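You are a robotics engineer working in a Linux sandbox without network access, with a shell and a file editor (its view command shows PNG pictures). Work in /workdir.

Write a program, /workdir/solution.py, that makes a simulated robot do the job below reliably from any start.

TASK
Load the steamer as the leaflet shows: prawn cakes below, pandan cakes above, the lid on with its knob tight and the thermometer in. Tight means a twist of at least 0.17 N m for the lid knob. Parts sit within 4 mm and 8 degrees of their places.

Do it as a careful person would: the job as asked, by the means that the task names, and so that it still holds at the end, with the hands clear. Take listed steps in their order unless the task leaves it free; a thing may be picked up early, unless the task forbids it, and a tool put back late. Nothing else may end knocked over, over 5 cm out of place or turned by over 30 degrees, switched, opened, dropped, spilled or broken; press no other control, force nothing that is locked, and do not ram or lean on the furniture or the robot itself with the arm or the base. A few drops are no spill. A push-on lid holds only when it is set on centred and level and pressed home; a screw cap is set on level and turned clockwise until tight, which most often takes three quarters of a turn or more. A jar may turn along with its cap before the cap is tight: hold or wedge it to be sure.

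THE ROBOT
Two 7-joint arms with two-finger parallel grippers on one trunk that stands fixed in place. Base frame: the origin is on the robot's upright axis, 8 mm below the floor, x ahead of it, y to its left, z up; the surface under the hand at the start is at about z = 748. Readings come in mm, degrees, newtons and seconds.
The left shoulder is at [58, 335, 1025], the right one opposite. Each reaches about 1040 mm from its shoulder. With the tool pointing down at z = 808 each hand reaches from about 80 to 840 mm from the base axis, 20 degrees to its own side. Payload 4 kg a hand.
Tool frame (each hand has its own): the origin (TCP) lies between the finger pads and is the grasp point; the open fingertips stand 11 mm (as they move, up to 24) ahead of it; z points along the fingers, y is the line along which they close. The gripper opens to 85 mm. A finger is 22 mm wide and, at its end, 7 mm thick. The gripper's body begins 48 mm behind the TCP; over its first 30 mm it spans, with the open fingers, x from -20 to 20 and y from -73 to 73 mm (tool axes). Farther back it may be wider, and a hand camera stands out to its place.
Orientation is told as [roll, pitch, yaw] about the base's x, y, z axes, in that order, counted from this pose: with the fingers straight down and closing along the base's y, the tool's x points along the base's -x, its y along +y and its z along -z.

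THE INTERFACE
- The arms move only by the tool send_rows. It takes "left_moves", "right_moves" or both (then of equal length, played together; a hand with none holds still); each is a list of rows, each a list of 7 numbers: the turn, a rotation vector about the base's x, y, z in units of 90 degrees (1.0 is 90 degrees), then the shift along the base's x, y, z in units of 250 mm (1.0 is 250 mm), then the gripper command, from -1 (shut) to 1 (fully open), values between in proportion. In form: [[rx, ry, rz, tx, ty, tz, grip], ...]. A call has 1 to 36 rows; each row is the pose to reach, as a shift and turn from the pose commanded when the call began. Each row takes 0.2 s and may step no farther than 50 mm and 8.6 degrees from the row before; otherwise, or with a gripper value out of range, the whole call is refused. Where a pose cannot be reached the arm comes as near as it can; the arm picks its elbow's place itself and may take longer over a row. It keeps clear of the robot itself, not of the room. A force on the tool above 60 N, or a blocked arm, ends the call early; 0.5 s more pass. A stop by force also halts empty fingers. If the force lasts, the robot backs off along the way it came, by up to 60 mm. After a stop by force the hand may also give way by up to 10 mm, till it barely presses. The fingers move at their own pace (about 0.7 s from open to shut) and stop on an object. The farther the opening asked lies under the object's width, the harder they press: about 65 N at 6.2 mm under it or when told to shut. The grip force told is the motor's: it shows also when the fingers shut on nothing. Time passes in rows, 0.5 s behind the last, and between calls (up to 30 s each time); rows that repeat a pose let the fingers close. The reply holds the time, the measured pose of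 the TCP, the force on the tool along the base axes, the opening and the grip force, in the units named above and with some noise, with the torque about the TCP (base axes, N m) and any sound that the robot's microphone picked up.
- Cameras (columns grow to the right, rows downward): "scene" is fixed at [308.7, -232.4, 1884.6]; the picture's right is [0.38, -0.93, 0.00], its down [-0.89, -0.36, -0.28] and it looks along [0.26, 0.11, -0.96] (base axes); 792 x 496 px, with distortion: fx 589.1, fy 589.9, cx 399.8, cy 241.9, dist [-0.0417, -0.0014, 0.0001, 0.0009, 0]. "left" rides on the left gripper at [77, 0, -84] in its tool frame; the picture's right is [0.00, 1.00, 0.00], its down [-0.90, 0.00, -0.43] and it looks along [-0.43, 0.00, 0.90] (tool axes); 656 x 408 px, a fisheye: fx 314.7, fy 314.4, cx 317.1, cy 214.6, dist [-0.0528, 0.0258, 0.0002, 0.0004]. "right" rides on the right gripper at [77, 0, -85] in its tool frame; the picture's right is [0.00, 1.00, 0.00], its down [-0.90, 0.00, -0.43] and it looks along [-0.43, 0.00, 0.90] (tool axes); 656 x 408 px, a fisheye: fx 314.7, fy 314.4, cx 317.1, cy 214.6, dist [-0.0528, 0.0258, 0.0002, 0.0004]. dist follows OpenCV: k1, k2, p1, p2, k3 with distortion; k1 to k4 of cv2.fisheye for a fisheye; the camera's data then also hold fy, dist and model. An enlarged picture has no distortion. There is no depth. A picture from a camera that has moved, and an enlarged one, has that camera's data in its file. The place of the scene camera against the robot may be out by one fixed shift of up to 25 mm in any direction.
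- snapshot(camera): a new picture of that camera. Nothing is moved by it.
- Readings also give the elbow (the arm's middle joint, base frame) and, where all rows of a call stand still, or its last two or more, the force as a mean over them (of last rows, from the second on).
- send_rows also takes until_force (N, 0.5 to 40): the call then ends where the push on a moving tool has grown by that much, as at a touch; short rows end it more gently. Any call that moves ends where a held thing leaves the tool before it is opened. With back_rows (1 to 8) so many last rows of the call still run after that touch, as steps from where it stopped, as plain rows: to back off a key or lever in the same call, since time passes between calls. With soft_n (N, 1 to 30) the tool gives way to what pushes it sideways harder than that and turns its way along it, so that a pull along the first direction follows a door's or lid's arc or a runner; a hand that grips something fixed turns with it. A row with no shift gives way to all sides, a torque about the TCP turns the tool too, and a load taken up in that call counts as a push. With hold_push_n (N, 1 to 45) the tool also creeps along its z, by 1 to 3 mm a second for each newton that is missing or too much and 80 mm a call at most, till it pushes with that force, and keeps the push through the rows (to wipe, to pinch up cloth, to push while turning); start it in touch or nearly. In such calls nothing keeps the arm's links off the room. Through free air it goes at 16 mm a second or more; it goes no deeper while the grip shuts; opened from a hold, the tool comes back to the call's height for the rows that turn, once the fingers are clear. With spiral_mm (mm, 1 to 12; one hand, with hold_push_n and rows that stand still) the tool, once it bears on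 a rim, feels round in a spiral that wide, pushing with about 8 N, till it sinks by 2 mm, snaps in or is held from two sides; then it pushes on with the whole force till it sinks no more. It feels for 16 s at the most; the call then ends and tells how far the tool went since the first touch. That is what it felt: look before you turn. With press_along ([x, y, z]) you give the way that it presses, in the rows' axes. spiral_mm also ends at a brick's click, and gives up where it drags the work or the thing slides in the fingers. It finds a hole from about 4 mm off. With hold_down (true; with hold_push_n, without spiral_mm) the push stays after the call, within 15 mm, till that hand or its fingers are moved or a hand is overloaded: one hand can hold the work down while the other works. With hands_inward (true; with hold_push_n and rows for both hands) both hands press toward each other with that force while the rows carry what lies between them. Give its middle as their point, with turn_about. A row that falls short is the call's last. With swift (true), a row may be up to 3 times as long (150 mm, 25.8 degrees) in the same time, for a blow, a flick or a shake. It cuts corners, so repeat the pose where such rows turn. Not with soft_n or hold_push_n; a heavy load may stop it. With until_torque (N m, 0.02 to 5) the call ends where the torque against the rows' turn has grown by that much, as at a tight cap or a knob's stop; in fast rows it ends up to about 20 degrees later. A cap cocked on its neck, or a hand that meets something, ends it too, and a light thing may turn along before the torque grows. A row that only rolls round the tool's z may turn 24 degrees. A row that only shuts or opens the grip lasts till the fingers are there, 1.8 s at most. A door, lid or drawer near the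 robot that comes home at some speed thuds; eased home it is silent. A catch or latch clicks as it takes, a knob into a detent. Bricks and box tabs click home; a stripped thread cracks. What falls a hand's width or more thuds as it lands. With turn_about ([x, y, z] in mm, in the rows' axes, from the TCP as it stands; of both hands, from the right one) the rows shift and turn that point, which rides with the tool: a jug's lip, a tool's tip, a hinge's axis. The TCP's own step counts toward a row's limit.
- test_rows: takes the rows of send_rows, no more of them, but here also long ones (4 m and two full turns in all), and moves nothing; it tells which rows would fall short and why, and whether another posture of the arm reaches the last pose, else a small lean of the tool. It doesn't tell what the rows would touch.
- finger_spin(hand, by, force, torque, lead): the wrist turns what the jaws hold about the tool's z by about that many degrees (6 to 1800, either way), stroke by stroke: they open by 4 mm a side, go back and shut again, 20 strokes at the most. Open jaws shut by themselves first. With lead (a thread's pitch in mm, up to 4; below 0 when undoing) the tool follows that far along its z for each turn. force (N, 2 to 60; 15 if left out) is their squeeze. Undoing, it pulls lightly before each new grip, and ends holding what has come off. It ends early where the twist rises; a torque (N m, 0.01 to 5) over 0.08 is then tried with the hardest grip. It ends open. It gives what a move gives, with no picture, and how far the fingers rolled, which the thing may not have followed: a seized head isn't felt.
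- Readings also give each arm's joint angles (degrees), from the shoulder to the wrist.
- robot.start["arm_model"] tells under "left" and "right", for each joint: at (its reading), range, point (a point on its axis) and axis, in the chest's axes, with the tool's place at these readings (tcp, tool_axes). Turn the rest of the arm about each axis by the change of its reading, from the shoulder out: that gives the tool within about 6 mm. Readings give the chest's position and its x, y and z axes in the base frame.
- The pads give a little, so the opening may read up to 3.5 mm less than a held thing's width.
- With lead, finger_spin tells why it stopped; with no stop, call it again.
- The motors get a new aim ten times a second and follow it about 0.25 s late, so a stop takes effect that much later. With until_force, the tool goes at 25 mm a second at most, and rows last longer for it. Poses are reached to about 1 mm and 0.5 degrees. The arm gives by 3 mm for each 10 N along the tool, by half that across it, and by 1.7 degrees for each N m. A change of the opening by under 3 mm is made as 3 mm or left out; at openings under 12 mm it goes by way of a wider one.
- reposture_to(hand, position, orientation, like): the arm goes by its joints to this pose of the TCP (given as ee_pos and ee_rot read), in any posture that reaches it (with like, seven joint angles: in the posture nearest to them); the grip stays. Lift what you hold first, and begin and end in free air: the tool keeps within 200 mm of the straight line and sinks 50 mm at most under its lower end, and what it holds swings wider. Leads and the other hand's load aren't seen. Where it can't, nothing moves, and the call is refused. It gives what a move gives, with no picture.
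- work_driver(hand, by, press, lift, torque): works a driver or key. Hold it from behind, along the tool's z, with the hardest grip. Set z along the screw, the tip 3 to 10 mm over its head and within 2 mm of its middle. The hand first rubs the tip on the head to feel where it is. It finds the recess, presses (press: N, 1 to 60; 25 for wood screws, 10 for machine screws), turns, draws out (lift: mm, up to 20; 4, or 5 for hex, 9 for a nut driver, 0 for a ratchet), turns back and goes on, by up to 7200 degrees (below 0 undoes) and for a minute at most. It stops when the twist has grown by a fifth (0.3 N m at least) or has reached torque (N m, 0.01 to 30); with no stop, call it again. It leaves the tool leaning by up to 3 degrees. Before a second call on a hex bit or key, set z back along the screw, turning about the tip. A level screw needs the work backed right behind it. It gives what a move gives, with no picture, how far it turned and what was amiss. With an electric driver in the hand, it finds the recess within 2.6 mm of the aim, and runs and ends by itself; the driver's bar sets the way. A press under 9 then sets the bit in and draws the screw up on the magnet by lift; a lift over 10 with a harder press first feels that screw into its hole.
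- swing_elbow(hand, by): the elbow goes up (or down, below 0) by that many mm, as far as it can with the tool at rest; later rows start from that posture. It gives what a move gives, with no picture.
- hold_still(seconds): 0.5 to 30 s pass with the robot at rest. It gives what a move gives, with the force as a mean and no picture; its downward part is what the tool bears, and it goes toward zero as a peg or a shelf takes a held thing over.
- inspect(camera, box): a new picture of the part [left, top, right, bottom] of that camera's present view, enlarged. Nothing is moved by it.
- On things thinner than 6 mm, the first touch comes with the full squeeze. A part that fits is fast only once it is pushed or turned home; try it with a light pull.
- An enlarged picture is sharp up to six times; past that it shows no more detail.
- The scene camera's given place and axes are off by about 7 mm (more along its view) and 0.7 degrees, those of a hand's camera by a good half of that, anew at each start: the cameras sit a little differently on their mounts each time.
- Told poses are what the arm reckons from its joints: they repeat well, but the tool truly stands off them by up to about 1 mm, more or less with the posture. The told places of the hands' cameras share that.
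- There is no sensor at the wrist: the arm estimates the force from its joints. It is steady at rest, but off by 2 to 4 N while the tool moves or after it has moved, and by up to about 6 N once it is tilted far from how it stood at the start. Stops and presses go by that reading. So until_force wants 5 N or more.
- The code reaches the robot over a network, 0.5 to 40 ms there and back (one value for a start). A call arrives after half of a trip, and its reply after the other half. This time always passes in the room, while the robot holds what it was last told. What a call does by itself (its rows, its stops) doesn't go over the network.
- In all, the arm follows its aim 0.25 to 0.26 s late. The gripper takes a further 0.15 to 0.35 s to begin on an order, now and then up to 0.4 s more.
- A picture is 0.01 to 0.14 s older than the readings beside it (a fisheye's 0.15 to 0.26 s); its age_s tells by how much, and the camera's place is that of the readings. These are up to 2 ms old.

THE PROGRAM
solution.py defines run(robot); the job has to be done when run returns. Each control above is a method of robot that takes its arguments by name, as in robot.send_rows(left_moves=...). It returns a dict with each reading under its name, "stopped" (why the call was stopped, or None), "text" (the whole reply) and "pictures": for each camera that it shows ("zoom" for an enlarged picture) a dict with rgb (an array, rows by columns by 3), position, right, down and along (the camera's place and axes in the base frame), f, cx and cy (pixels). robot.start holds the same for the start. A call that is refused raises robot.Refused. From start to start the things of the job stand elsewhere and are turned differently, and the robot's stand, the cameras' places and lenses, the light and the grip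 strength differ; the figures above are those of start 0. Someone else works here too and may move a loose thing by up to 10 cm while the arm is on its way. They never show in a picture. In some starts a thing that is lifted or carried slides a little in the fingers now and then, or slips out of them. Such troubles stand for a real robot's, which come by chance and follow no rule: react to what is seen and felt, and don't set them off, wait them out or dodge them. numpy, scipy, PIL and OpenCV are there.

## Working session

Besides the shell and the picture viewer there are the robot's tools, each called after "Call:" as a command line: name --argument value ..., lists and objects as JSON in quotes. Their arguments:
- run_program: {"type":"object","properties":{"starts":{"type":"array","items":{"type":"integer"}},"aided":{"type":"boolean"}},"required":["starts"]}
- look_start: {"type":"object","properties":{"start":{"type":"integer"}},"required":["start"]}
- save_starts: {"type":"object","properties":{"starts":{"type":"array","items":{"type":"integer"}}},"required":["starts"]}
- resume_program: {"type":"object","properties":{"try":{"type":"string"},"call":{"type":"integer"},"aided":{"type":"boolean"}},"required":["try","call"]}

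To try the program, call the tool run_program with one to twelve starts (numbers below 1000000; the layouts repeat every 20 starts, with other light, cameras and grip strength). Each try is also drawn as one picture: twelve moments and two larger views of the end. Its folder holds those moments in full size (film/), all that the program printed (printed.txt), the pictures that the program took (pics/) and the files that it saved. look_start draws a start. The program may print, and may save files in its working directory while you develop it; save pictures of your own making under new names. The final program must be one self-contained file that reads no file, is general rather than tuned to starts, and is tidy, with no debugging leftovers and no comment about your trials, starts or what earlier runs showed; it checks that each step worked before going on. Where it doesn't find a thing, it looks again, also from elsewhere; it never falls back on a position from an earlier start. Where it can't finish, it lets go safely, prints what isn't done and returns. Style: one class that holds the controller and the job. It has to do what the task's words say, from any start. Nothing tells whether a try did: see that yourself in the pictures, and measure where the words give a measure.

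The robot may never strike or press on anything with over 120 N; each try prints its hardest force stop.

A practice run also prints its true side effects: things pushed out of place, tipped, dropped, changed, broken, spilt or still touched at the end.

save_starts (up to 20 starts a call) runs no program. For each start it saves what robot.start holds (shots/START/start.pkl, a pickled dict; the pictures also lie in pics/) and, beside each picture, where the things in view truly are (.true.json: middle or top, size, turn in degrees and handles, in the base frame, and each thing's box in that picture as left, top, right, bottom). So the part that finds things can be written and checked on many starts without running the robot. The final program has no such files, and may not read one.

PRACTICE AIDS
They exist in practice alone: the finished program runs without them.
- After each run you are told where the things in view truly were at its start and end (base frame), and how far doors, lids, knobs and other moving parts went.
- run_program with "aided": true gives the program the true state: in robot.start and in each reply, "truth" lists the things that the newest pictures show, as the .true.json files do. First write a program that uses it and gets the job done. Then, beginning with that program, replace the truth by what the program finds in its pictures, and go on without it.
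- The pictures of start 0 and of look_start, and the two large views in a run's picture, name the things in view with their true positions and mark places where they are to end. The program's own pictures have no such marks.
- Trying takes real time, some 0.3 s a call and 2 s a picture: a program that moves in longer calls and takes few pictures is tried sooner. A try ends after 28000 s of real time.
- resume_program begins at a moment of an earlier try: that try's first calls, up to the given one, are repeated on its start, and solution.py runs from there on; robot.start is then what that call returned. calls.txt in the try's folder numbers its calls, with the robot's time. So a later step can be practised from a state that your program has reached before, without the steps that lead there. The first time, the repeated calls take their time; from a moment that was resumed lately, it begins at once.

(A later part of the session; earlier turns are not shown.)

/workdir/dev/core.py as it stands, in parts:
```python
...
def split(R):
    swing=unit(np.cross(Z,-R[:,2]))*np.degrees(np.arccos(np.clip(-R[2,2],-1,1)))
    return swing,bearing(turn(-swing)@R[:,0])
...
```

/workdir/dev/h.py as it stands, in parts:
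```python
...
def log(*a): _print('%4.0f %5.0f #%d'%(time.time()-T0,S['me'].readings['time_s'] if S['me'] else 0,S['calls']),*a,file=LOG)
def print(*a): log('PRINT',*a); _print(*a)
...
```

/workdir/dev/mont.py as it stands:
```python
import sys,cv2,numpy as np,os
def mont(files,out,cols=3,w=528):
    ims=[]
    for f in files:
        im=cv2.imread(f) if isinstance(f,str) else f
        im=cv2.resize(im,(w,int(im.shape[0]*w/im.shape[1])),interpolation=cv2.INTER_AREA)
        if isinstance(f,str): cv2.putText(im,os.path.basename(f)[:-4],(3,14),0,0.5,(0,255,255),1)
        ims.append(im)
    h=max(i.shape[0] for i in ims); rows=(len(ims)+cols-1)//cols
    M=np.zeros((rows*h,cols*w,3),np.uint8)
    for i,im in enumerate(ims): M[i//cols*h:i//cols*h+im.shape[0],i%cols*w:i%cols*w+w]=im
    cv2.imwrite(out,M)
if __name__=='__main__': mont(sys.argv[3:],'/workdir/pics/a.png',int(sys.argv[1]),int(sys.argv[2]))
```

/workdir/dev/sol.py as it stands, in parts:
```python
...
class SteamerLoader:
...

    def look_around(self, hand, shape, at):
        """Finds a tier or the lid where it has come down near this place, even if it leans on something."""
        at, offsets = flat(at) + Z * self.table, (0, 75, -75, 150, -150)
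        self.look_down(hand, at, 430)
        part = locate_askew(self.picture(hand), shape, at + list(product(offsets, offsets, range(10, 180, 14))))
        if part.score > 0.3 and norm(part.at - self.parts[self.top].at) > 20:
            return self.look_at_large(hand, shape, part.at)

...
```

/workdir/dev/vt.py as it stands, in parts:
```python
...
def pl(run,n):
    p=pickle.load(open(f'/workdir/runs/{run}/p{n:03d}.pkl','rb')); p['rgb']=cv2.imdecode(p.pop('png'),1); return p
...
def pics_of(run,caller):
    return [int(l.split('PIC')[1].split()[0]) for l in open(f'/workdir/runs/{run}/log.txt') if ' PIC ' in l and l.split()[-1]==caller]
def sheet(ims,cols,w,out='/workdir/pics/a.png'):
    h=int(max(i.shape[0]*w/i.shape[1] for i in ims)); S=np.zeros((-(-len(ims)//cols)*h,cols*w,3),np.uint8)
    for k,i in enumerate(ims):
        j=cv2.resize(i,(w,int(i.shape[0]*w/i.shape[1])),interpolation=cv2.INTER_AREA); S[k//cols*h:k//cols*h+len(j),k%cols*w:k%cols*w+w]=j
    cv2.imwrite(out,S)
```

Call:
run_program --starts '[400,401,402,403,404,405,406,407,408,409,410,411]' --aided true

```text
start 400: the program ran to its end; ended at 635 s after 316 calls; force stops 0; side effects: none; picture: runs/062_start400/film.png
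truly, at the start (base frame, mm): steamer pot middle [639.0, -21.0, 786.0], turned -94.0 degrees; steamer tier middle [719.0, 184.0, 771.0], turned -94.0 degrees; prawn rice cake middle [496.0, 289.0, 761.0], turned -134.0 degrees; prawn rice cake middle [708.0, 337.0, 761.0], turned -176.0 degrees; prawn rice cake middle [522.0, 420.0, 761.0], turned -156.0 degrees; prawn rice cake middle [577.0, 265.0, 761.0], turned -107.0 degrees; prawn rice cake middle [611.0, 401.0, 761.0], turned 155.0 degrees; steamer tier middle [696.0, -263.0, 771.0], turned -105.0 degrees; pandan rice cake middle [461.0, 48.0, 761.0], turned 47.0 degrees; pandan rice cake middle [538.0, 166.0, 761.0], turned -63.0 degrees; pandan rice cake middle [459.0, 141.0, 761.0], turned 2.0 degrees; pandan rice cake middle [453.0, -232.0, 761.0], turned -107.0 degrees; pandan rice cake middle [535.0, -274.0, 761.0], turned 101.0 degrees; steamer lid middle [522.0, -504.0, 774.0], turned 101.0 degrees; thermometer middle [764.0, -535.0, 758.0], turned 9.0 degrees; lid knob middle [748.0, -431.0, 760.0], turned 15.0 degrees
truly, at the end (base frame, mm): steamer pot middle [640.0, -21.0, 786.0], turned -94.0 degrees; steamer tier middle [641.0, -21.0, 839.0], turned -95.0 degrees; prawn rice cake middle [627.0, 32.0, 836.0], turned -171.0 degrees; prawn rice cake middle [621.0, -70.0, 836.0], turned -5.0 degrees; steamer tier middle [640.0, -22.0, 877.0], turned -94.0 degrees; pandan rice cake middle [621.0, -70.0, 874.0], turned -30.0 degrees; pandan rice cake middle [587.0, -17.0, 874.0], turned -43.0 degrees; pandan rice cake middle [629.0, 29.0, 874.0], turned -78.0 degrees; pandan rice cake middle [681.0, -55.0, 874.0], turned 9.0 degrees; pandan rice cake middle [686.0, 6.0, 874.0], turned 119.0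 degrees; steamer lid middle [641.0, -23.0, 918.0], turned -93.0 degrees; thermometer middle [764.0, -535.0, 758.0], turned 9.0 degrees; lid knob middle [748.0, -431.0, 760.0], turned 15.0 degrees; thermometer rest middle [682.0, -483.0, 765.0], turned -94.0 degrees; slotted steel die middle [470.0, -719.0, 758.0], turned -94.0 degrees; brass die middle [459.0, -809.0, 758.0], turned -94.0 degrees
drop at 151
Setback: the lower tier slipped out of the left hand
drop at 145
Setback: the upper tier slipped out of the right hand
drop at 20
Setback: the lid slipped out of the right hand
The steamer is loaded.

start 401: the program ran to its end; ended at 659 s after 313 calls; force stops 0; side effects: none; picture: runs/062_start401/film.png
truly, at the start (base frame, mm): steamer pot middle [549.0, -92.0, 773.0], turned -89.0 degrees; steamer tier middle [674.0, 254.0, 758.0], turned 50.0 degrees; prawn rice cake middle [484.0, 353.0, 748.0], turned -116.0 degrees; prawn rice cake middle [392.0, 282.0, 748.0], turned -96.0 degrees; prawn rice cake middle [490.0, 262.0, 748.0], turned 2.0 degrees; prawn rice cake middle [392.0, 137.0, 748.0], turned -18.0 degrees; prawn rice cake middle [437.0, 47.0, 748.0], turned -89.0 degrees; steamer tier middle [625.0, -300.0, 758.0], turned -90.0 degrees; pandan rice cake middle [606.0, 52.0, 748.0], turned 8.0 degrees; pandan rice cake middle [491.0, 129.0, 748.0], turned 152.0 degrees; pandan rice cake middle [399.0, 402.0, 748.0], turned -51.0 degrees; pandan rice cake middle [463.0, -315.0, 748.0], turned 131.0 degrees; pandan rice cake middle [375.0, -288.0, 748.0], turned 145.0 degrees; steamer lid middle [468.0, -559.0, 761.0], turned 179.0 degrees; thermometer middle [647.0, -627.0, 745.0], turned -152.0 degrees;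 lid knob middle [741.0, -448.0, 747.0], turned -52.0 degrees
truly, at the end (base frame, mm): steamer pot middle [550.0, -91.0, 773.0], turned -89.0 degrees; steamer tier middle [550.0, -89.0, 826.0], turned -20.0 degrees; prawn rice cake middle [532.0, -140.0, 823.0], turned -82.0 degrees; prawn rice cake middle [497.0, -87.0, 823.0], turned 16.0 degrees; steamer tier middle [550.0, -91.0, 864.0], turned -90.0 degrees; pandan rice cake middle [593.0, -60.0, 861.0], turned -160.0 degrees; pandan rice cake middle [534.0, -41.0, 861.0], turned 93.0 degrees; pandan rice cake middle [534.0, -142.0, 861.0], turned 105.0 degrees; pandan rice cake middle [496.0, -90.0, 861.0], turned 131.0 degrees; pandan rice cake middle [593.0, -121.0, 861.0], turned 98.0 degrees; steamer lid middle [550.0, -92.0, 905.0], turned -91.0 degrees; thermometer middle [647.0, -627.0, 745.0], turned -152.0 degrees; lid knob middle [741.0, -448.0, 747.0], turned -52.0 degrees; thermometer rest middle [639.0, -514.0, 752.0], turned -90.0 degrees; slotted steel die middle [446.0, -766.0, 745.0], turned -90.0 degrees; brass die middle [441.0, -856.0, 745.0], turned -90.0 degrees
drop at 8
Setback: the lower tier slipped out of the left hand
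Setback: the upper tier is not where it was
drop at 205
Setback: the upper tier slipped out of the right hand
drop at 35
Setback: the lid slipped out of the right hand
The steamer is loaded.

start 402: the program ran to its end; ended at 685 s after 333 calls; force stops 0; side effects: none; picture: runs/062_start402/film.png
truly, at the start (base frame, mm): steamer pot middle [514.0, -71.0, 770.0], turned -88.0 degrees; steamer tier middle [611.0, 151.0, 755.0], turned -92.0 degrees; prawn rice cake middle [368.0, 314.0, 745.0], turned -99.0 degrees; prawn rice cake middle [459.0, 124.0, 745.0], turned 18.0 degrees; prawn rice cake middle [356.0, 230.0, 745.0], turned -112.0 degrees; prawn rice cake middle [473.0, 367.0, 745.0], turned 57.0 degrees; prawn rice cake middle [569.0, 360.0, 745.0], turned 87.0 degrees; steamer tier middle [644.0, -328.0, 755.0], turned -88.0 degrees; pandan rice cake middle [369.0, 74.0, 745.0], turned 21.0 degrees; pandan rice cake middle [453.0, 222.0, 745.0], turned -45.0 degrees; pandan rice cake middle [347.0, 391.0, 745.0], turned -62.0 degrees; pandan rice cake middle [432.0, -267.0, 745.0], turned 175.0 degrees; pandan rice cake middle [343.0, -233.0, 745.0], turned -25.0 degrees; steamer lid middle [455.0, -437.0, 758.0], turned -88.0 degrees; thermometer middle [700.0, -456.0, 749.0], turned 81.0 degrees; lid knob middle [580.0, -576.0, 744.0], turned 25.0 degrees
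truly, at the end (base frame, mm): steamer pot middle [513.0, -71.0, 770.0], turned -88.0 degrees; steamer tier middle [514.0, -72.0, 823.0], turned -88.0 degrees; prawn rice cake middle [461.0, -74.0, 820.0], turned 149.0 degrees; steamer tier middle [514.0, -73.0, 861.0], turned -87.0 degrees; pandan rice cake middle [496.0, -22.0, 858.0], turned 60.0 degrees; pandan rice cake middle [500.0, -124.0, 858.0], turned -138.0 degrees; pandan rice cake middle [461.0, -74.0, 858.0], turned 25.0 degrees; pandan rice cake middle [558.0, -102.0, 858.0], turned 130.0 degrees; pandan rice cake middle [554.0, -40.0, 858.0], turned -58.0 degrees; steamer lid middle [513.0, -72.0, 902.0], turned -89.0 degrees; thermometer middle [700.0, -456.0, 749.0], turned 81.0 degrees; lid knob middle [580.0, -576.0, 744.0], turned 25.0 degrees; thermometer rest middle [628.0, -507.0, 749.0], turned -88.0 degrees; slotted steel die middle [441.0, -764.0, 742.0], turned -88.0 degrees; brass die middle [439.0, -854.0, 742.0], turned -88.0 degrees; wooden cradle middle [569.0, -860.0, 740.0], turned -88.0 degrees
drop at 101
Setback: the lower tier slipped out of the left hand
drop at 214
Setback: the upper tier slipped out of the right hand
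drop at 20
Setback: the lid slipped out of the right hand
The steamer is loaded.

start 403: the program ran to its end; ended at 942 s after 416 calls; force stops 0; side effects: none; picture: runs/062_start403/film.png
truly, at the start (base frame, mm): steamer pot middle [469.0, -3.0, 775.0], turned -87.0 degrees; steamer tier middle [538.0, 226.0, 760.0], turned -90.0 degrees; prawn rice cake middle [514.0, 403.0, 750.0], turned 6.0 degrees; prawn rice cake middle [380.0, 198.0, 750.0], turned 169.0 degrees; prawn rice cake middle [376.0, 477.0, 750.0], turned -29.0 degrees; prawn rice cake middle [341.0, 374.0, 750.0], turned 132.0 degrees; prawn rice cake middle [589.0, 377.0, 750.0], turned 4.0 degrees; steamer tier middle [538.0, -240.0, 760.0], turned -92.0 degrees; pandan rice cake middle [432.0, 383.0, 750.0], turned 56.0 degrees; pandan rice cake middle [291.0, 151.0, 750.0], turned 0.0 degrees; pandan rice cake middle [357.0, 279.0, 750.0], turned -161.0 degrees; pandan rice cake middle [336.0, -176.0, 750.0], turned 165.0 degrees; pandan rice cake middle [389.0, -251.0, 750.0], turned 0.0 degrees; steamer lid middle [380.0, -391.0, 763.0], turned -92.0 degrees; thermometer middle [414.0, -578.0, 747.0], turned 125.0 degrees; lid knob middle [713.0, -335.0, 749.0], turned -74.0 degrees
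truly, at the end (base frame, mm): steamer pot middle [469.0, -3.0, 775.0], turned -87.0 degrees; steamer tier middle [469.0, -3.0, 828.0], turned -87.0 degrees; prawn rice cake middle [451.0, 47.0, 825.0], turned -75.0 degrees; prawn rice cake middle [514.0, -31.0, 825.0], turned -176.0 degrees; prawn rice cake middle [510.0, 31.0, 825.0], turned 70.0 degrees; prawn rice cake middle [456.0, -54.0, 825.0], turned 16.0 degrees; prawn rice cake middle [417.0, -5.0, 825.0], turned 8.0 degrees; steamer tier middle [517.0, -162.0, 814.0], turned -90.0 degrees; pandan rice cake middle [432.0, 383.0, 750.0], turned 56.0 degrees; pandan rice cake middle [291.0, 151.0, 750.0], turned 0.0 degrees; pandan rice cake middle [357.0, 279.0, 750.0], turned -161.0 degrees; pandan rice cake middle [336.0, -176.0, 750.0], turned 165.0 degrees; pandan rice cake middle [389.0, -251.0, 750.0], turned 0.0 degrees; steamer lid middle [380.0, -391.0, 763.0], turned -92.0 degrees; thermometer middle [414.0, -578.0, 747.0], turned 125.0 degrees; lid knob middle [713.0, -335.0, 749.0], turned -74.0 degrees
Setback: the lower tier is not where it was
drop at 7
Setback: the lower tier slipped out of the left hand
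drop at 163
Setback: the upper tier slipped out of the right hand
Setback: the upper tier is nowhere to be seen
Setback: the upper tier is nowhere to be seen
Setback: the upper tier is nowhere to be seen
Setback: the upper tier is nowhere to be seen
Setback: the upper tier is nowhere to be seen
Setback: the upper tier is nowhere to be seen
Not done: the upper tier, the pandan cakes, the lid

start 404: the program ran to its end; ended at 795 s after 375 calls; force stops 0; side effects: none; picture: runs/062_start404/film.png
truly, at the start (base frame, mm): steamer pot middle [565.0, -29.0, 774.0], turned -85.0 degrees; steamer tier middle [619.0, 203.0, 759.0], turned -89.0 degrees; prawn rice cake middle [545.0, 348.0, 749.0], turned 143.0 degrees; prawn rice cake middle [389.0, 277.0, 749.0], turned 83.0 degrees; prawn rice cake middle [431.0, 384.0, 749.0], turned 76.0 degrees; prawn rice cake middle [462.0, 304.0, 749.0], turned -83.0 degrees; prawn rice cake middle [662.0, 376.0, 749.0], turned 111.0 degrees; steamer tier middle [626.0, -254.0, 759.0], turned -87.0 degrees; pandan rice cake middle [392.0, 143.0, 749.0], turned -56.0 degrees; pandan rice cake middle [379.0, 11.0, 749.0], turned 103.0 degrees; pandan rice cake middle [460.0, 223.0, 749.0], turned -88.0 degrees; pandan rice cake middle [384.0, -138.0, 749.0], turned 106.0 degrees; pandan rice cake middle [405.0, -233.0, 749.0], turned -103.0 degrees; steamer lid middle [485.0, -501.0, 762.0], turned 176.0 degrees; thermometer middle [493.0, -249.0, 753.0], turned -29.0 degrees; lid knob middle [643.0, -396.0, 748.0], turned -69.0 degrees
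truly, at the end (base frame, mm): steamer pot middle [565.0, -30.0, 774.0], turned -85.0 degrees; steamer tier middle [564.0, -30.0, 827.0], turned -85.0 degrees; prawn rice cake middle [610.0, -58.0, 825.0], turned 112.0 degrees; prawn rice cake middle [604.0, 4.0, 825.0], turned 135.0 degrees; prawn rice cake middle [511.0, -35.0, 825.0], turned 141.0 degrees; prawn rice cake middle [553.0, -81.0, 825.0], turned 174.0 degrees; prawn rice cake middle [544.0, 19.0, 825.0], turned 103.0 degrees; steamer tier middle [607.0, -172.0, 816.0], turned -98.0 degrees; pandan rice cake middle [392.0, 143.0, 749.0], turned -56.0 degrees; pandan rice cake middle [379.0, 11.0, 749.0], turned 103.0 degrees; pandan rice cake middle [438.0, 244.0, 749.0], turned -80.0 degrees; pandan rice cake middle [384.0, -138.0, 749.0], turned 106.0 degrees; pandan rice cake middle [405.0, -233.0, 749.0], turned -103.0 degrees; steamer lid middle [485.0, -501.0, 762.0], turned 176.0 degrees; thermometer middle [493.0, -249.0, 753.0], turned -29.0 degrees; lid knob middle [643.0, -396.0, 748.0], turned -69.0 degrees
drop at 93
Setback: the lower tier slipped out of the left hand
drop at 141
Setback: the upper tier slipped out of the right hand
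Setback: the upper tier is nowhere to be seen
Setback: the upper tier is nowhere to be seen
Setback: the upper tier is nowhere to be seen
Setback: the upper tier is nowhere to be seen
Setback: the upper tier is nowhere to be seen
Setback: the upper tier is nowhere to be seen
Not done: the upper tier, the pandan cakes, the lid

start 405: the program ran to its end; ended at 567 s after 308 calls; force stops 0; side effects: none; picture: runs/062_start405/film.png
truly, at the start (base frame, mm): steamer pot middle [575.0, 46.0, 775.0], turned -88.0 degrees; steamer tier middle [714.0, 267.0, 760.0], turned -86.0 degrees; prawn rice cake middle [411.0, 470.0, 750.0], turned -32.0 degrees; prawn rice cake middle [514.0, 413.0, 750.0], turned -75.0 degrees; prawn rice cake middle [616.0, 522.0, 750.0], turned 107.0 degrees; prawn rice cake middle [551.0, 326.0, 750.0], turned -121.0 degrees; prawn rice cake middle [588.0, 427.0, 750.0], turned -98.0 degrees; steamer tier middle [697.0, -199.0, 760.0], turned -83.0 degrees; pandan rice cake middle [543.0, 209.0, 750.0], turned 38.0 degrees; pandan rice cake middle [525.0, 511.0, 750.0], turned -62.0 degrees; pandan rice cake middle [448.0, 314.0, 750.0], turned 26.0 degrees; pandan rice cake middle [395.0, -107.0, 750.0], turned -111.0 degrees; pandan rice cake middle [517.0, -121.0, 750.0], turned -130.0 degrees; steamer lid middle [520.0, -346.0, 763.0], turned -86.0 degrees; thermometer middle [454.0, -212.0, 747.0], turned -26.0 degrees; lid knob middle [894.0, -292.0, 748.0], turned 56.0 degrees
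truly, at the end (base frame, mm): steamer pot middle [576.0, 45.0, 775.0], turned -88.0 degrees; steamer tier middle [578.0, 44.0, 828.0], turned -88.0 degrees; prawn rice cake middle [561.0, 94.0, 825.0], turned 169.0 degrees; steamer tier middle [577.0, 42.0, 866.0], turned -90.0 degrees; pandan rice cake middle [621.0, 11.0, 863.0], turned 29.0 degrees; pandan rice cake middle [561.0, 92.0, 865.0], turned -83.0 degrees; pandan rice cake middle [621.0, 73.0, 863.0], turned 66.0 degrees; pandan rice cake middle [562.0, -8.0, 863.0], turned -60.0 degrees; pandan rice cake middle [524.0, 42.0, 865.0], turned -151.0 degrees; steamer lid middle [576.0, 43.0, 907.0], turned -90.0 degrees; thermometer middle [454.0, -212.0, 747.0], turned -26.0 degrees; lid knob middle [894.0, -292.0, 748.0], turned 56.0 degrees; thermometer rest middle [690.0, -391.0, 754.0], turned -88.0 degrees; slotted steel die middle [503.0, -647.0, 747.0], turned -88.0 degrees; brass die middle [501.0, -737.0, 747.0], turned -88.0 degrees
drop at 20
Setback: the lower tier slipped out of the left hand
drop at 21
Setback: the upper tier slipped out of the right hand
drop at 21
Setback: the lid slipped out of the right hand
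The steamer is loaded.

start 406: the program ran to its end; ended at 854 s after 379 calls; force stops 0; side effects: none; picture: runs/062_start406/film.png
truly, at the start (base frame, mm): steamer pot middle [515.0, 9.0, 783.0], turned -90.0 degrees; steamer tier middle [621.0, 226.0, 768.0], turned -88.0 degrees; prawn rice cake middle [374.0, 446.0, 758.0], turned -43.0 degrees; prawn rice cake middle [383.0, 305.0, 758.0], turned 136.0 degrees; prawn rice cake middle [464.0, 408.0, 758.0], turned -153.0 degrees; prawn rice cake middle [479.0, 329.0, 758.0], turned -1.0 degrees; prawn rice cake middle [586.0, 381.0, 758.0], turned 133.0 degrees; steamer tier middle [561.0, -233.0, 768.0], turned -90.0 degrees; pandan rice cake middle [570.0, 466.0, 758.0], turned 149.0 degrees; pandan rice cake middle [359.0, 170.0, 758.0], turned -104.0 degrees; pandan rice cake middle [467.0, 198.0, 758.0], turned -17.0 degrees; pandan rice cake middle [692.0, 55.0, 758.0], turned 103.0 degrees; pandan rice cake middle [391.0, -259.0, 758.0], turned 69.0 degrees; steamer lid middle [436.0, -511.0, 771.0], turned -167.0 degrees; thermometer middle [706.0, -369.0, 766.0], turned -65.0 degrees; lid knob middle [392.0, -187.0, 757.0], turned 75.0 degrees
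truly, at the end (base frame, mm): steamer pot middle [515.0, 9.0, 783.0], turned -90.0 degrees; steamer tier middle [516.0, 9.0, 836.0], turned -163.0 degrees; prawn rice cake middle [500.0, -42.0, 833.0], turned -104.0 degrees; prawn rice cake middle [560.0, -22.0, 833.0], turned 76.0 degrees; prawn rice cake middle [501.0, 59.0, 833.0], turned 123.0 degrees; prawn rice cake middle [560.0, 40.0, 833.0], turned 35.0 degrees; prawn rice cake middle [464.0, 9.0, 833.0], turned 133.0 degrees; steamer tier middle [536.0, -125.0, 830.0], turned -88.0 degrees; pandan rice cake middle [570.0, 466.0, 758.0], turned 149.0 degrees; pandan rice cake middle [359.0, 170.0, 758.0], turned -104.0 degrees; pandan rice cake middle [467.0, 198.0, 758.0], turned -17.0 degrees; pandan rice cake middle [692.0, 55.0, 758.0], turned 103.0 degrees; pandan rice cake middle [391.0, -259.0, 758.0], turned 69.0 degrees; steamer lid middle [436.0, -511.0, 771.0], turned -167.0 degrees; thermometer middle [706.0, -369.0, 766.0], turned -65.0 degrees; lid knob middle [392.0, -187.0, 757.0], turned 75.0 degrees
drop at 147
Setback: the lower tier slipped out of the left hand
drop at 130
Setback: the upper tier slipped out of the right hand
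Setback: the upper tier is nowhere to be seen
Setback: the upper tier is nowhere to be seen
Setback: the upper tier is nowhere to be seen
Setback: the upper tier is nowhere to be seen
Setback: the upper tier is nowhere to be seen
Setback: the upper tier is nowhere to be seen
Not done: the upper tier, the pandan cakes, the lid

start 407: the program ran to its end; ended at 793 s after 377 calls; force stops 0; side effects: none; picture: runs/062_start407/film.png
truly, at the start (base frame, mm): steamer pot middle [551.0, -3.0, 782.0], turned -94.0 degrees; steamer tier middle [703.0, 250.0, 767.0], turned -104.0 degrees; prawn rice cake middle [451.0, 358.0, 757.0], turned -83.0 degrees; prawn rice cake middle [464.0, 465.0, 757.0], turned 136.0 degrees; prawn rice cake middle [548.0, 364.0, 757.0], turned -103.0 degrees; prawn rice cake middle [560.0, 436.0, 757.0], turned -107.0 degrees; prawn rice cake middle [768.0, 409.0, 757.0], turned 23.0 degrees; steamer tier middle [666.0, -235.0, 767.0], turned -96.0 degrees; pandan rice cake middle [440.0, 251.0, 757.0], turned -170.0 degrees; pandan rice cake middle [486.0, 147.0, 757.0], turned 63.0 degrees; pandan rice cake middle [519.0, 274.0, 757.0], turned 101.0 degrees; pandan rice cake middle [471.0, -148.0, 757.0], turned -152.0 degrees; pandan rice cake middle [495.0, -251.0, 757.0], turned -178.0 degrees; steamer lid middle [473.0, -402.0, 770.0], turned -97.0 degrees; thermometer middle [678.0, -415.0, 765.0], turned 143.0 degrees; lid knob middle [808.0, -356.0, 756.0], turned 64.0 degrees
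truly, at the end (base frame, mm): steamer pot middle [551.0, -3.0, 782.0], turned -94.0 degrees; steamer tier middle [550.0, -3.0, 835.0], turned 122.0 degrees; prawn rice cake middle [591.0, -37.0, 832.0], turned -123.0 degrees; prawn rice cake middle [531.0, -53.0, 832.0], turned 84.0 degrees; prawn rice cake middle [497.0, 1.0, 832.0], turned -131.0 degrees; prawn rice cake middle [538.0, 49.0, 832.0], turned -148.0 degrees; prawn rice cake middle [596.0, 25.0, 832.0], turned 162.0 degrees; steamer tier middle [618.0, -135.0, 824.0], turned -109.0 degrees; pandan rice cake middle [440.0, 251.0, 757.0], turned -170.0 degrees; pandan rice cake middle [486.0, 147.0, 757.0], turned 63.0 degrees; pandan rice cake middle [519.0, 274.0, 757.0], turned 101.0 degrees; pandan rice cake middle [471.0, -148.0, 757.0], turned -152.0 degrees; pandan rice cake middle [495.0, -251.0, 757.0], turned -178.0 degrees; steamer lid middle [473.0, -402.0, 770.0], turned -97.0 degrees; thermometer middle [678.0, -415.0, 765.0], turned 143.0 degrees; lid knob middle [808.0, -356.0, 756.0], turned 64.0 degrees
drop at 99
Setback: the lower tier slipped out of the left hand
drop at 156
Setback: the upper tier slipped out of the right hand
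Setback: the upper tier is nowhere to be seen
Setback: the upper tier is nowhere to be seen
Setback: the upper tier is nowhere to be seen
Setback: the upper tier is nowhere to be seen
Setback: the upper tier is nowhere to be seen
Setback: the upper tier is nowhere to be seen
Not done: the upper tier, the pandan cakes, the lid

start 408: the program ran to its end; ended at 1105 s after 519 calls; force stops 0; side effects: none; picture: runs/062_start408/film.png
truly, at the start (base frame, mm): steamer pot middle [526.0, -107.0, 778.0], turned -92.0 degrees; steamer tier middle [650.0, 151.0, 763.0], turned -107.0 degrees; prawn rice cake middle [409.0, 288.0, 753.0], turned -92.0 degrees; prawn rice cake middle [389.0, 50.0, 753.0], turned 114.0 degrees; prawn rice cake middle [469.0, 217.0, 753.0], turned -80.0 degrees; prawn rice cake middle [551.0, 364.0, 753.0], turned 41.0 degrees; prawn rice cake middle [385.0, 219.0, 753.0], turned 22.0 degrees; steamer tier middle [605.0, -335.0, 763.0], turned -92.0 degrees; pandan rice cake middle [470.0, 58.0, 753.0], turned -103.0 degrees; pandan rice cake middle [398.0, 360.0, 753.0], turned 63.0 degrees; pandan rice cake middle [485.0, 128.0, 753.0], turned -104.0 degrees; pandan rice cake middle [346.0, -148.0, 753.0], turned 22.0 degrees; pandan rice cake middle [461.0, -279.0, 753.0], turned -27.0 degrees; steamer lid middle [455.0, -579.0, 766.0], turned -103.0 degrees; thermometer middle [627.0, -486.0, 756.0], turned -45.0 degrees; lid knob middle [372.0, -373.0, 752.0], turned -36.0 degrees
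truly, at the end (base frame, mm): steamer pot middle [525.0, -110.0, 778.0], turned -92.0 degrees; steamer tier middle [525.0, -108.0, 831.0], turned -164.0 degrees; prawn rice cake middle [473.0, -105.0, 828.0], turned 99.0 degrees; prawn rice cake middle [508.0, -159.0, 828.0], turned -113.0 degrees; steamer tier middle [525.0, -108.0, 869.0], turned -20.0 degrees; pandan rice cake middle [472.0, -106.0, 866.0], turned -44.0 degrees; pandan rice cake middle [506.0, -158.0, 866.0], turned -166.0 degrees; pandan rice cake middle [511.0, -57.0, 866.0], turned 134.0 degrees; pandan rice cake middle [568.0, -77.0, 866.0], turned -28.0 degrees; pandan rice cake middle [567.0, -139.0, 866.0], turned -77.0 degrees; steamer lid middle [502.0, -241.0, 834.0], turned -77.0 degrees; thermometer middle [627.0, -486.0, 756.0], turned -45.0 degrees; lid knob middle [372.0, -373.0, 752.0], turned -36.0 degrees; thermometer rest middle [608.0, -551.0, 757.0], turned -92.0 degrees; slotted steel die middle [404.0, -793.0, 750.0], turned -92.0 degrees; wooden cradle middle [525.0, -898.0, 748.0], turned -92.0 degrees
drop at 154
Setback: the lower tier slipped out of the left hand
drop at 141
Setback: the upper tier slipped out of the right hand
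Setback: the pandan cake 9 is not where it was
drop at 84
Setback: the lid slipped out of the right hand
Setback: the lid is nowhere to be seen
Setback: the lid is nowhere to be seen
Setback: the lid is nowhere to be seen
Setback: the lid is nowhere to be seen
Setback: the lid is nowhere to be seen
Setback: the lid is nowhere to be seen
Not done: the lid

start 409: the program ran to its end; ended at 880 s after 385 calls; force stops 0; side effects: none; picture: runs/062_start409/film.png
truly, at the start (base frame, mm): steamer pot middle [606.0, -67.0, 777.0], turned -85.0 degrees; steamer tier middle [644.0, 190.0, 762.0], turned -85.0 degrees; prawn rice cake middle [456.0, 391.0, 752.0], turned -133.0 degrees; prawn rice cake middle [433.0, 246.0, 752.0], turned -37.0 degrees; prawn rice cake middle [384.0, 350.0, 752.0], turned -178.0 degrees; prawn rice cake middle [628.0, 433.0, 752.0], turned 94.0 degrees; prawn rice cake middle [536.0, 321.0, 752.0], turned 90.0 degrees; steamer tier middle [692.0, -309.0, 762.0], turned -86.0 degrees; pandan rice cake middle [447.0, 170.0, 752.0], turned -75.0 degrees; pandan rice cake middle [442.0, 93.0, 752.0], turned 105.0 degrees; pandan rice cake middle [645.0, 353.0, 752.0], turned 107.0 degrees; pandan rice cake middle [451.0, -305.0, 752.0], turned 89.0 degrees; pandan rice cake middle [547.0, -276.0, 752.0], turned -176.0 degrees; steamer lid middle [520.0, -466.0, 765.0], turned -84.0 degrees; thermometer middle [861.0, -413.0, 749.0], turned 65.0 degrees; lid knob middle [779.0, -549.0, 751.0], turned 17.0 degrees
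truly, at the end (base frame, mm): steamer pot middle [606.0, -67.0, 777.0], turned -85.0 degrees; steamer tier middle [607.0, -67.0, 830.0], turned -85.0 degrees; steamer tier middle [607.0, -66.0, 868.0], turned -85.0 degrees; pandan rice cake middle [586.0, -18.0, 865.0], turned -119.0 degrees; pandan rice cake middle [553.0, -71.0, 865.0], turned 157.0 degrees; pandan rice cake middle [653.0, -94.0, 865.0], turned 51.0 degrees; pandan rice cake middle [647.0, -33.0, 865.0], turned -90.0 degrees; pandan rice cake middle [595.0, -119.0, 865.0], turned -51.0 degrees; steamer lid middle [606.0, -67.0, 909.0], turned -87.0 degrees; thermometer middle [861.0, -413.0, 749.0], turned 65.0 degrees; lid knob middle [779.0, -549.0, 751.0], turned 17.0 degrees; thermometer rest middle [704.0, -485.0, 756.0], turned -86.0 degrees; slotted steel die middle [527.0, -749.0, 749.0], turned -86.0 degrees; brass die middle [529.0, -839.0, 749.0], turned -86.0 degrees
drop at 180
Setback: the lower tier slipped out of the left hand
drop at 141
Setback: the upper tier slipped out of the right hand
Setback: the pandan cake 1 slipped out of the right hand
drop at 184
Setback: the lid slipped out of the right hand
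The steamer is loaded.

start 410: the program ran to its end; ended at 1364 s after 618 calls; force stops 0; side effects: none; picture: runs/062_start410/film.png
truly, at the start (base frame, mm): steamer pot middle [433.0, 2.0, 768.0], turned 96.0 degrees; steamer tier middle [581.0, 265.0, 753.0], turned -86.0 degrees; prawn rice cake middle [389.0, 381.0, 743.0], turned -162.0 degrees; prawn rice cake middle [326.0, 296.0, 743.0], turned -107.0 degrees; prawn rice cake middle [379.0, 149.0, 743.0], turned -82.0 degrees; prawn rice cake middle [436.0, 313.0, 743.0], turned -79.0 degrees; prawn rice cake middle [316.0, 447.0, 743.0], turned -1.0 degrees; steamer tier middle [592.0, -206.0, 753.0], turned -80.0 degrees; pandan rice cake middle [476.0, 461.0, 743.0], turned 110.0 degrees; pandan rice cake middle [324.0, 215.0, 743.0], turned 73.0 degrees; pandan rice cake middle [409.0, 223.0, 743.0], turned -84.0 degrees; pandan rice cake middle [366.0, -152.0, 743.0], turned 156.0 degrees; pandan rice cake middle [431.0, -258.0, 743.0], turned -33.0 degrees; steamer lid middle [463.0, -508.0, 756.0], turned 180.0 degrees; thermometer middle [771.0, -336.0, 747.0], turned -37.0 degrees; lid knob middle [715.0, -496.0, 742.0], turned -126.0 degrees
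truly, at the end (base frame, mm): steamer pot middle [429.0, -3.0, 768.0], turned 96.0 degrees; steamer tier middle [431.0, -2.0, 821.0], turned -156.0 degrees; prawn rice cake middle [379.0, -8.0, 818.0], turned -89.0 degrees; steamer tier middle [430.0, -3.0, 859.0], turned -84.0 degrees; pandan rice cake middle [376.0, -8.0, 856.0], turned 176.0 degrees; pandan rice cake middle [476.0, -29.0, 856.0], turned -171.0 degrees; pandan rice cake middle [408.0, 46.0, 856.0], turned -138.0 degrees; pandan rice cake middle [419.0, -54.0, 856.0], turned -67.0 degrees; pandan rice cake middle [469.0, 33.0, 856.0], turned -3.0 degrees; steamer lid middle [447.0, -141.0, 825.0], turned -119.0 degrees; thermometer middle [771.0, -336.0, 747.0], turned -37.0 degrees; lid knob middle [715.0, -496.0, 742.0], turned -126.0 degrees; thermometer rest middle [623.0, -428.0, 747.0], turned -85.0 degrees; slotted steel die middle [452.0, -696.0, 740.0], turned -85.0 degrees; wooden cradle middle [586.0, -783.0, 738.0], turned -85.0 degrees; brass die middle [456.0, -786.0, 740.0], turned -85.0 degrees
drop at 69
Setback: the lower tier slipped out of the left hand
Setback: the lower tier slipped out of the left hand
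Setback: the lower tier slipped out of the left hand
Setback: the prawn cake 6 slipped out of the left hand
drop at 14
Setback: the upper tier slipped out of the right hand
Setback: the pandan cake 9 slipped out of the left hand
drop at 113
Setback: the lid slipped out of the right hand
Setback: the lid is nowhere to be seen
Setback: the lid is nowhere to be seen
Setback: the lid is nowhere to be seen
Setback: the lid is nowhere to be seen
Setback: the lid is nowhere to be seen
Setback: the lid is nowhere to be seen
Not done: the lid

start 411: the program ran to its end; ended at 987 s after 417 calls; force stops 0; side effects: none; picture: runs/062_start411/film.png
truly, at the start (base frame, mm): steamer pot middle [498.0, 5.0, 780.0], turned -92.0 degrees; steamer tier middle [597.0, 260.0, 765.0], turned -93.0 degrees; prawn rice cake middle [446.0, 255.0, 755.0], turned -145.0 degrees; prawn rice cake middle [676.0, 423.0, 755.0], turned -2.0 degrees; prawn rice cake middle [424.0, 452.0, 755.0], turned -135.0 degrees; prawn rice cake middle [346.0, 196.0, 755.0], turned -95.0 degrees; prawn rice cake middle [328.0, 471.0, 755.0], turned -32.0 degrees; steamer tier middle [591.0, -220.0, 765.0], turned -85.0 degrees; pandan rice cake middle [400.0, 360.0, 755.0], turned 51.0 degrees; pandan rice cake middle [423.0, 166.0, 755.0], turned 124.0 degrees; pandan rice cake middle [542.0, 456.0, 755.0], turned -12.0 degrees; pandan rice cake middle [352.0, -154.0, 755.0], turned -96.0 degrees; pandan rice cake middle [410.0, -282.0, 755.0], turned -165.0 degrees; steamer lid middle [409.0, -453.0, 768.0], turned 10.0 degrees; thermometer middle [772.0, -314.0, 758.0], turned -9.0 degrees; lid knob middle [566.0, -490.0, 753.0], turned -61.0 degrees
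truly, at the end (base frame, mm): steamer pot middle [498.0, 5.0, 780.0], turned -92.0 degrees; steamer tier middle [499.0, 5.0, 833.0], turned -91.0 degrees; prawn rice cake middle [446.0, 6.0, 830.0], turned -99.0 degrees; prawn rice cake middle [484.0, 56.0, 830.0], turned 20.0 degrees; prawn rice cake middle [542.0, 35.0, 830.0], turned -53.0 degrees; prawn rice cake middle [541.0, -27.0, 830.0], turned -133.0 degrees; prawn rice cake middle [481.0, -46.0, 830.0], turned -81.0 degrees; steamer tier middle [563.0, -154.0, 818.0], turned -94.0 degrees; pandan rice cake middle [400.0, 360.0, 755.0], turned 51.0 degrees; pandan rice cake middle [423.0, 166.0, 755.0], turned 124.0 degrees; pandan rice cake middle [542.0, 456.0, 755.0], turned -12.0 degrees; pandan rice cake middle [352.0, -154.0, 755.0], turned -96.0 degrees; pandan rice cake middle [410.0, -282.0, 755.0], turned -165.0 degrees; steamer lid middle [409.0, -453.0, 768.0], turned 10.0 degrees; thermometer middle [772.0, -314.0, 758.0], turned -9.0 degrees; lid knob middle [566.0, -490.0, 753.0], turned -61.0 degrees
drop at 192
Setback: the lower tier slipped out of the left hand
Setback: the prawn cake 5 is not where it was
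drop at 148
Setback: the upper tier slipped out of the right hand
Setback: the upper tier is nowhere to be seen
Setback: the upper tier is nowhere to be seen
Setback: the upper tier is nowhere to be seen
Setback: the upper tier is nowhere to be seen
Setback: the upper tier is nowhere to be seen
Setback: the upper tier is nowhere to be seen
Not done: the upper tier, the pandan cakes, the lid
```

```bash
cd /workdir/dev; export OMP_NUM_THREADS=1 OPENBLAS_NUM_THREADS=1; cat > v8.py <<'E'
from vt import *
ims=[]
for s in range(400,412):
    r='062_start%d'%s; L=open(f'/workdir/runs/{r}/log.txt').readlines()
    for i,l in enumerate(L):
        if ' PIC ' in l and l.split()[-1]=='look_around':
            n=int(l.split('PIC')[1].split()[0]); print(s,n,*[' '.join(x.split()[4:]).replace('fit_turned steamer ','').replace('[ ','[') for x in L[i+1:i+8] if ' fit fit_turned' in x][:1],'|',[x.split('score')[1].split()[0] for x in L[i+2:i+8] if ' fit fit_turned' in x])
            if s in(403,404,406,408,410,411) and n==pics_of(r,'look_around')[-1]: ims.append(pl(r,n)['rgb'][40:340,130:530,::-1])
sheet(ims,3,450)
E
python3 v8.py
```

```text
400 26 tier [687.9 106. 792. ] yaw 47.5 tilt 29.0 score 0.90 ERR [1. 0.3 0.1] yaw -5.5 ttilt 29 | ['0.35', '0.81']
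400 58 tier [669.3 -141.9 810.3] yaw 33.9 tilt 47.6 score 0.66 ERR [0.7 -0.3 -2.2] yaw 1.9 ttilt 48 | ['0.16', '0.86']
401 54 tier [686.6 -330.2 736.1] yaw 54.5 tilt 1.3 score 0.92 ERR [1.9 0.2 1.1] yaw 0.5 ttilt 0 | ['0.94', '0.94']
401 59 tier [653.4 -276.7 736.1] yaw 54.1 tilt 0.6 score 0.92 ERR [1.3 1.5 1.1] yaw 0.1 ttilt 0 | ['0.96', '0.96']
402 31 tier [567.4 52.2 755.7] yaw 50.4 tilt 54.3 score 0.36 ERR [-2.6 -9.1 -32.9] yaw -10.6 ttilt 36 | ['0.25', '0.91']
402 64 tier [607.8 -257. 733.3] yaw 55.4 tilt 0.4 score 0.90 ERR [-0.2 0.1 1.3] yaw 0.4 ttilt 0 | ['0.97', '0.97']
403 31 tier [591.7 248.2 737.8] yaw 54.1 tilt 1.7 score 0.91 ERR [-2. 1.5 0.8] yaw 0.1 ttilt 0 | ['0.94', '0.94']
403 66 tier [397.2 33. 848.9] yaw 44.6 tilt 62.7 score 0.53 ERR [-90.8 43.4 31.5] yaw -12.4 ttilt 0 | ['0.13', '0.24']
404 26 tier [545.4 182. 727.1] yaw 49.1 tilt 37.8 score 0.55 ERR [1. -2. -13.7] yaw -6.9 ttilt 0 | ['0.96', '0.96']
404 58 tier [602. -155.7 798.3] yaw 43.7 tilt 45.2 score 0.61 ERR [-0.3 0.7 -1.5] yaw -2.3 ttilt 45 | ['0.18', '0.29']
406 26 tier [571.1 126.6 791.4] yaw 51.7 tilt 29.9 score 0.86 ERR [0.4 0.8 1.3] yaw -5.3 ttilt 31 | ['0.32', '0.94']
406 58 tier [433.2 54. 823.7] yaw 38.3 tilt 68.3 score 0.43 ERR [-103.1 51.6 -3.8] yaw -14.7 ttilt 0 | ['0.12', '0.24']
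407 57 tier [419.2 85.4 670.3] yaw 77.0 tilt 65.0 score 0.63 ERR [-150.8 94.1 -154.9] yaw 27.0 ttilt 0 | ['0.08', '0.14']
408 26 tier [555.3 26.2 782.3] yaw 12.5 tilt 28.3 score 0.85 ERR [0.8 0.8 -0.4] yaw 0.5 ttilt 29 | ['0.34', '0.95']
408 58 tier [566.6 -228.2 804.5] yaw 42.3 tilt 46.6 score 0.64 ERR [-1.1 1. 0.3] yaw -0.7 ttilt 46 | ['0.18', '0.75']
408 103 lid [379.8 -183.6 838.3] yaw 10.6 tilt 65.3 score 0.96 ERR [-145.8 58.3 15.2] yaw 87.6 ttilt 68 | []
409 27 tier [633.4 130.1 734.2] yaw 56.9 tilt 20.2 score 0.67 ERR [3.7 -3.6 -6.3] yaw -1.1 ttilt 0 | ['0.96', '0.96']
409 59 tier [649.1 -183.5 803.4] yaw 46.2 tilt 47.4 score 0.67 ERR [-0.4 0.5 -1.1] yaw -2.8 ttilt 48 | ['0.17', '0.86']
409 118 lid [548.5 -256.9 738.4] yaw -0.1 tilt 0.6 score 0.66 ERR [0.3 0.2 -0.6] yaw 66.9 ttilt 0 | ['0.76', '0.76']
410 30 tier [485. 119.8 774.6] yaw 61.2 tilt 29.2 score 0.80 ERR [-0.3 1.1 0.7] yaw -3.8 ttilt 30 | ['0.33', '0.96']
410 38 tier [491.4 109. 774.1] yaw 47.1 tilt 29.8 score 0.89 ERR [-0.2 -1. -0.9] yaw -4.9 ttilt 30 | ['0.31', '0.97']
410 137 lid [196.1 -216.3 722.7] yaw 0.2 tilt 60.9 score 0.73 ERR [-273.6 -75.3 -89.7] yaw 119.2 ttilt 66 | []
411 27 tier [569.3 191.3 742. ] yaw 51.3 tilt 1.9 score 0.90 ERR [0.4 0.5 0. ] yaw -0.7 ttilt 0 | ['0.96', '0.96']
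411 70 tier [499.8 5.3 808.5] yaw 52.6 tilt 1.7 score 0.59 ERR [1.5 0. -1.5] yaw -0.4 ttilt 0 | ['0.36']
```

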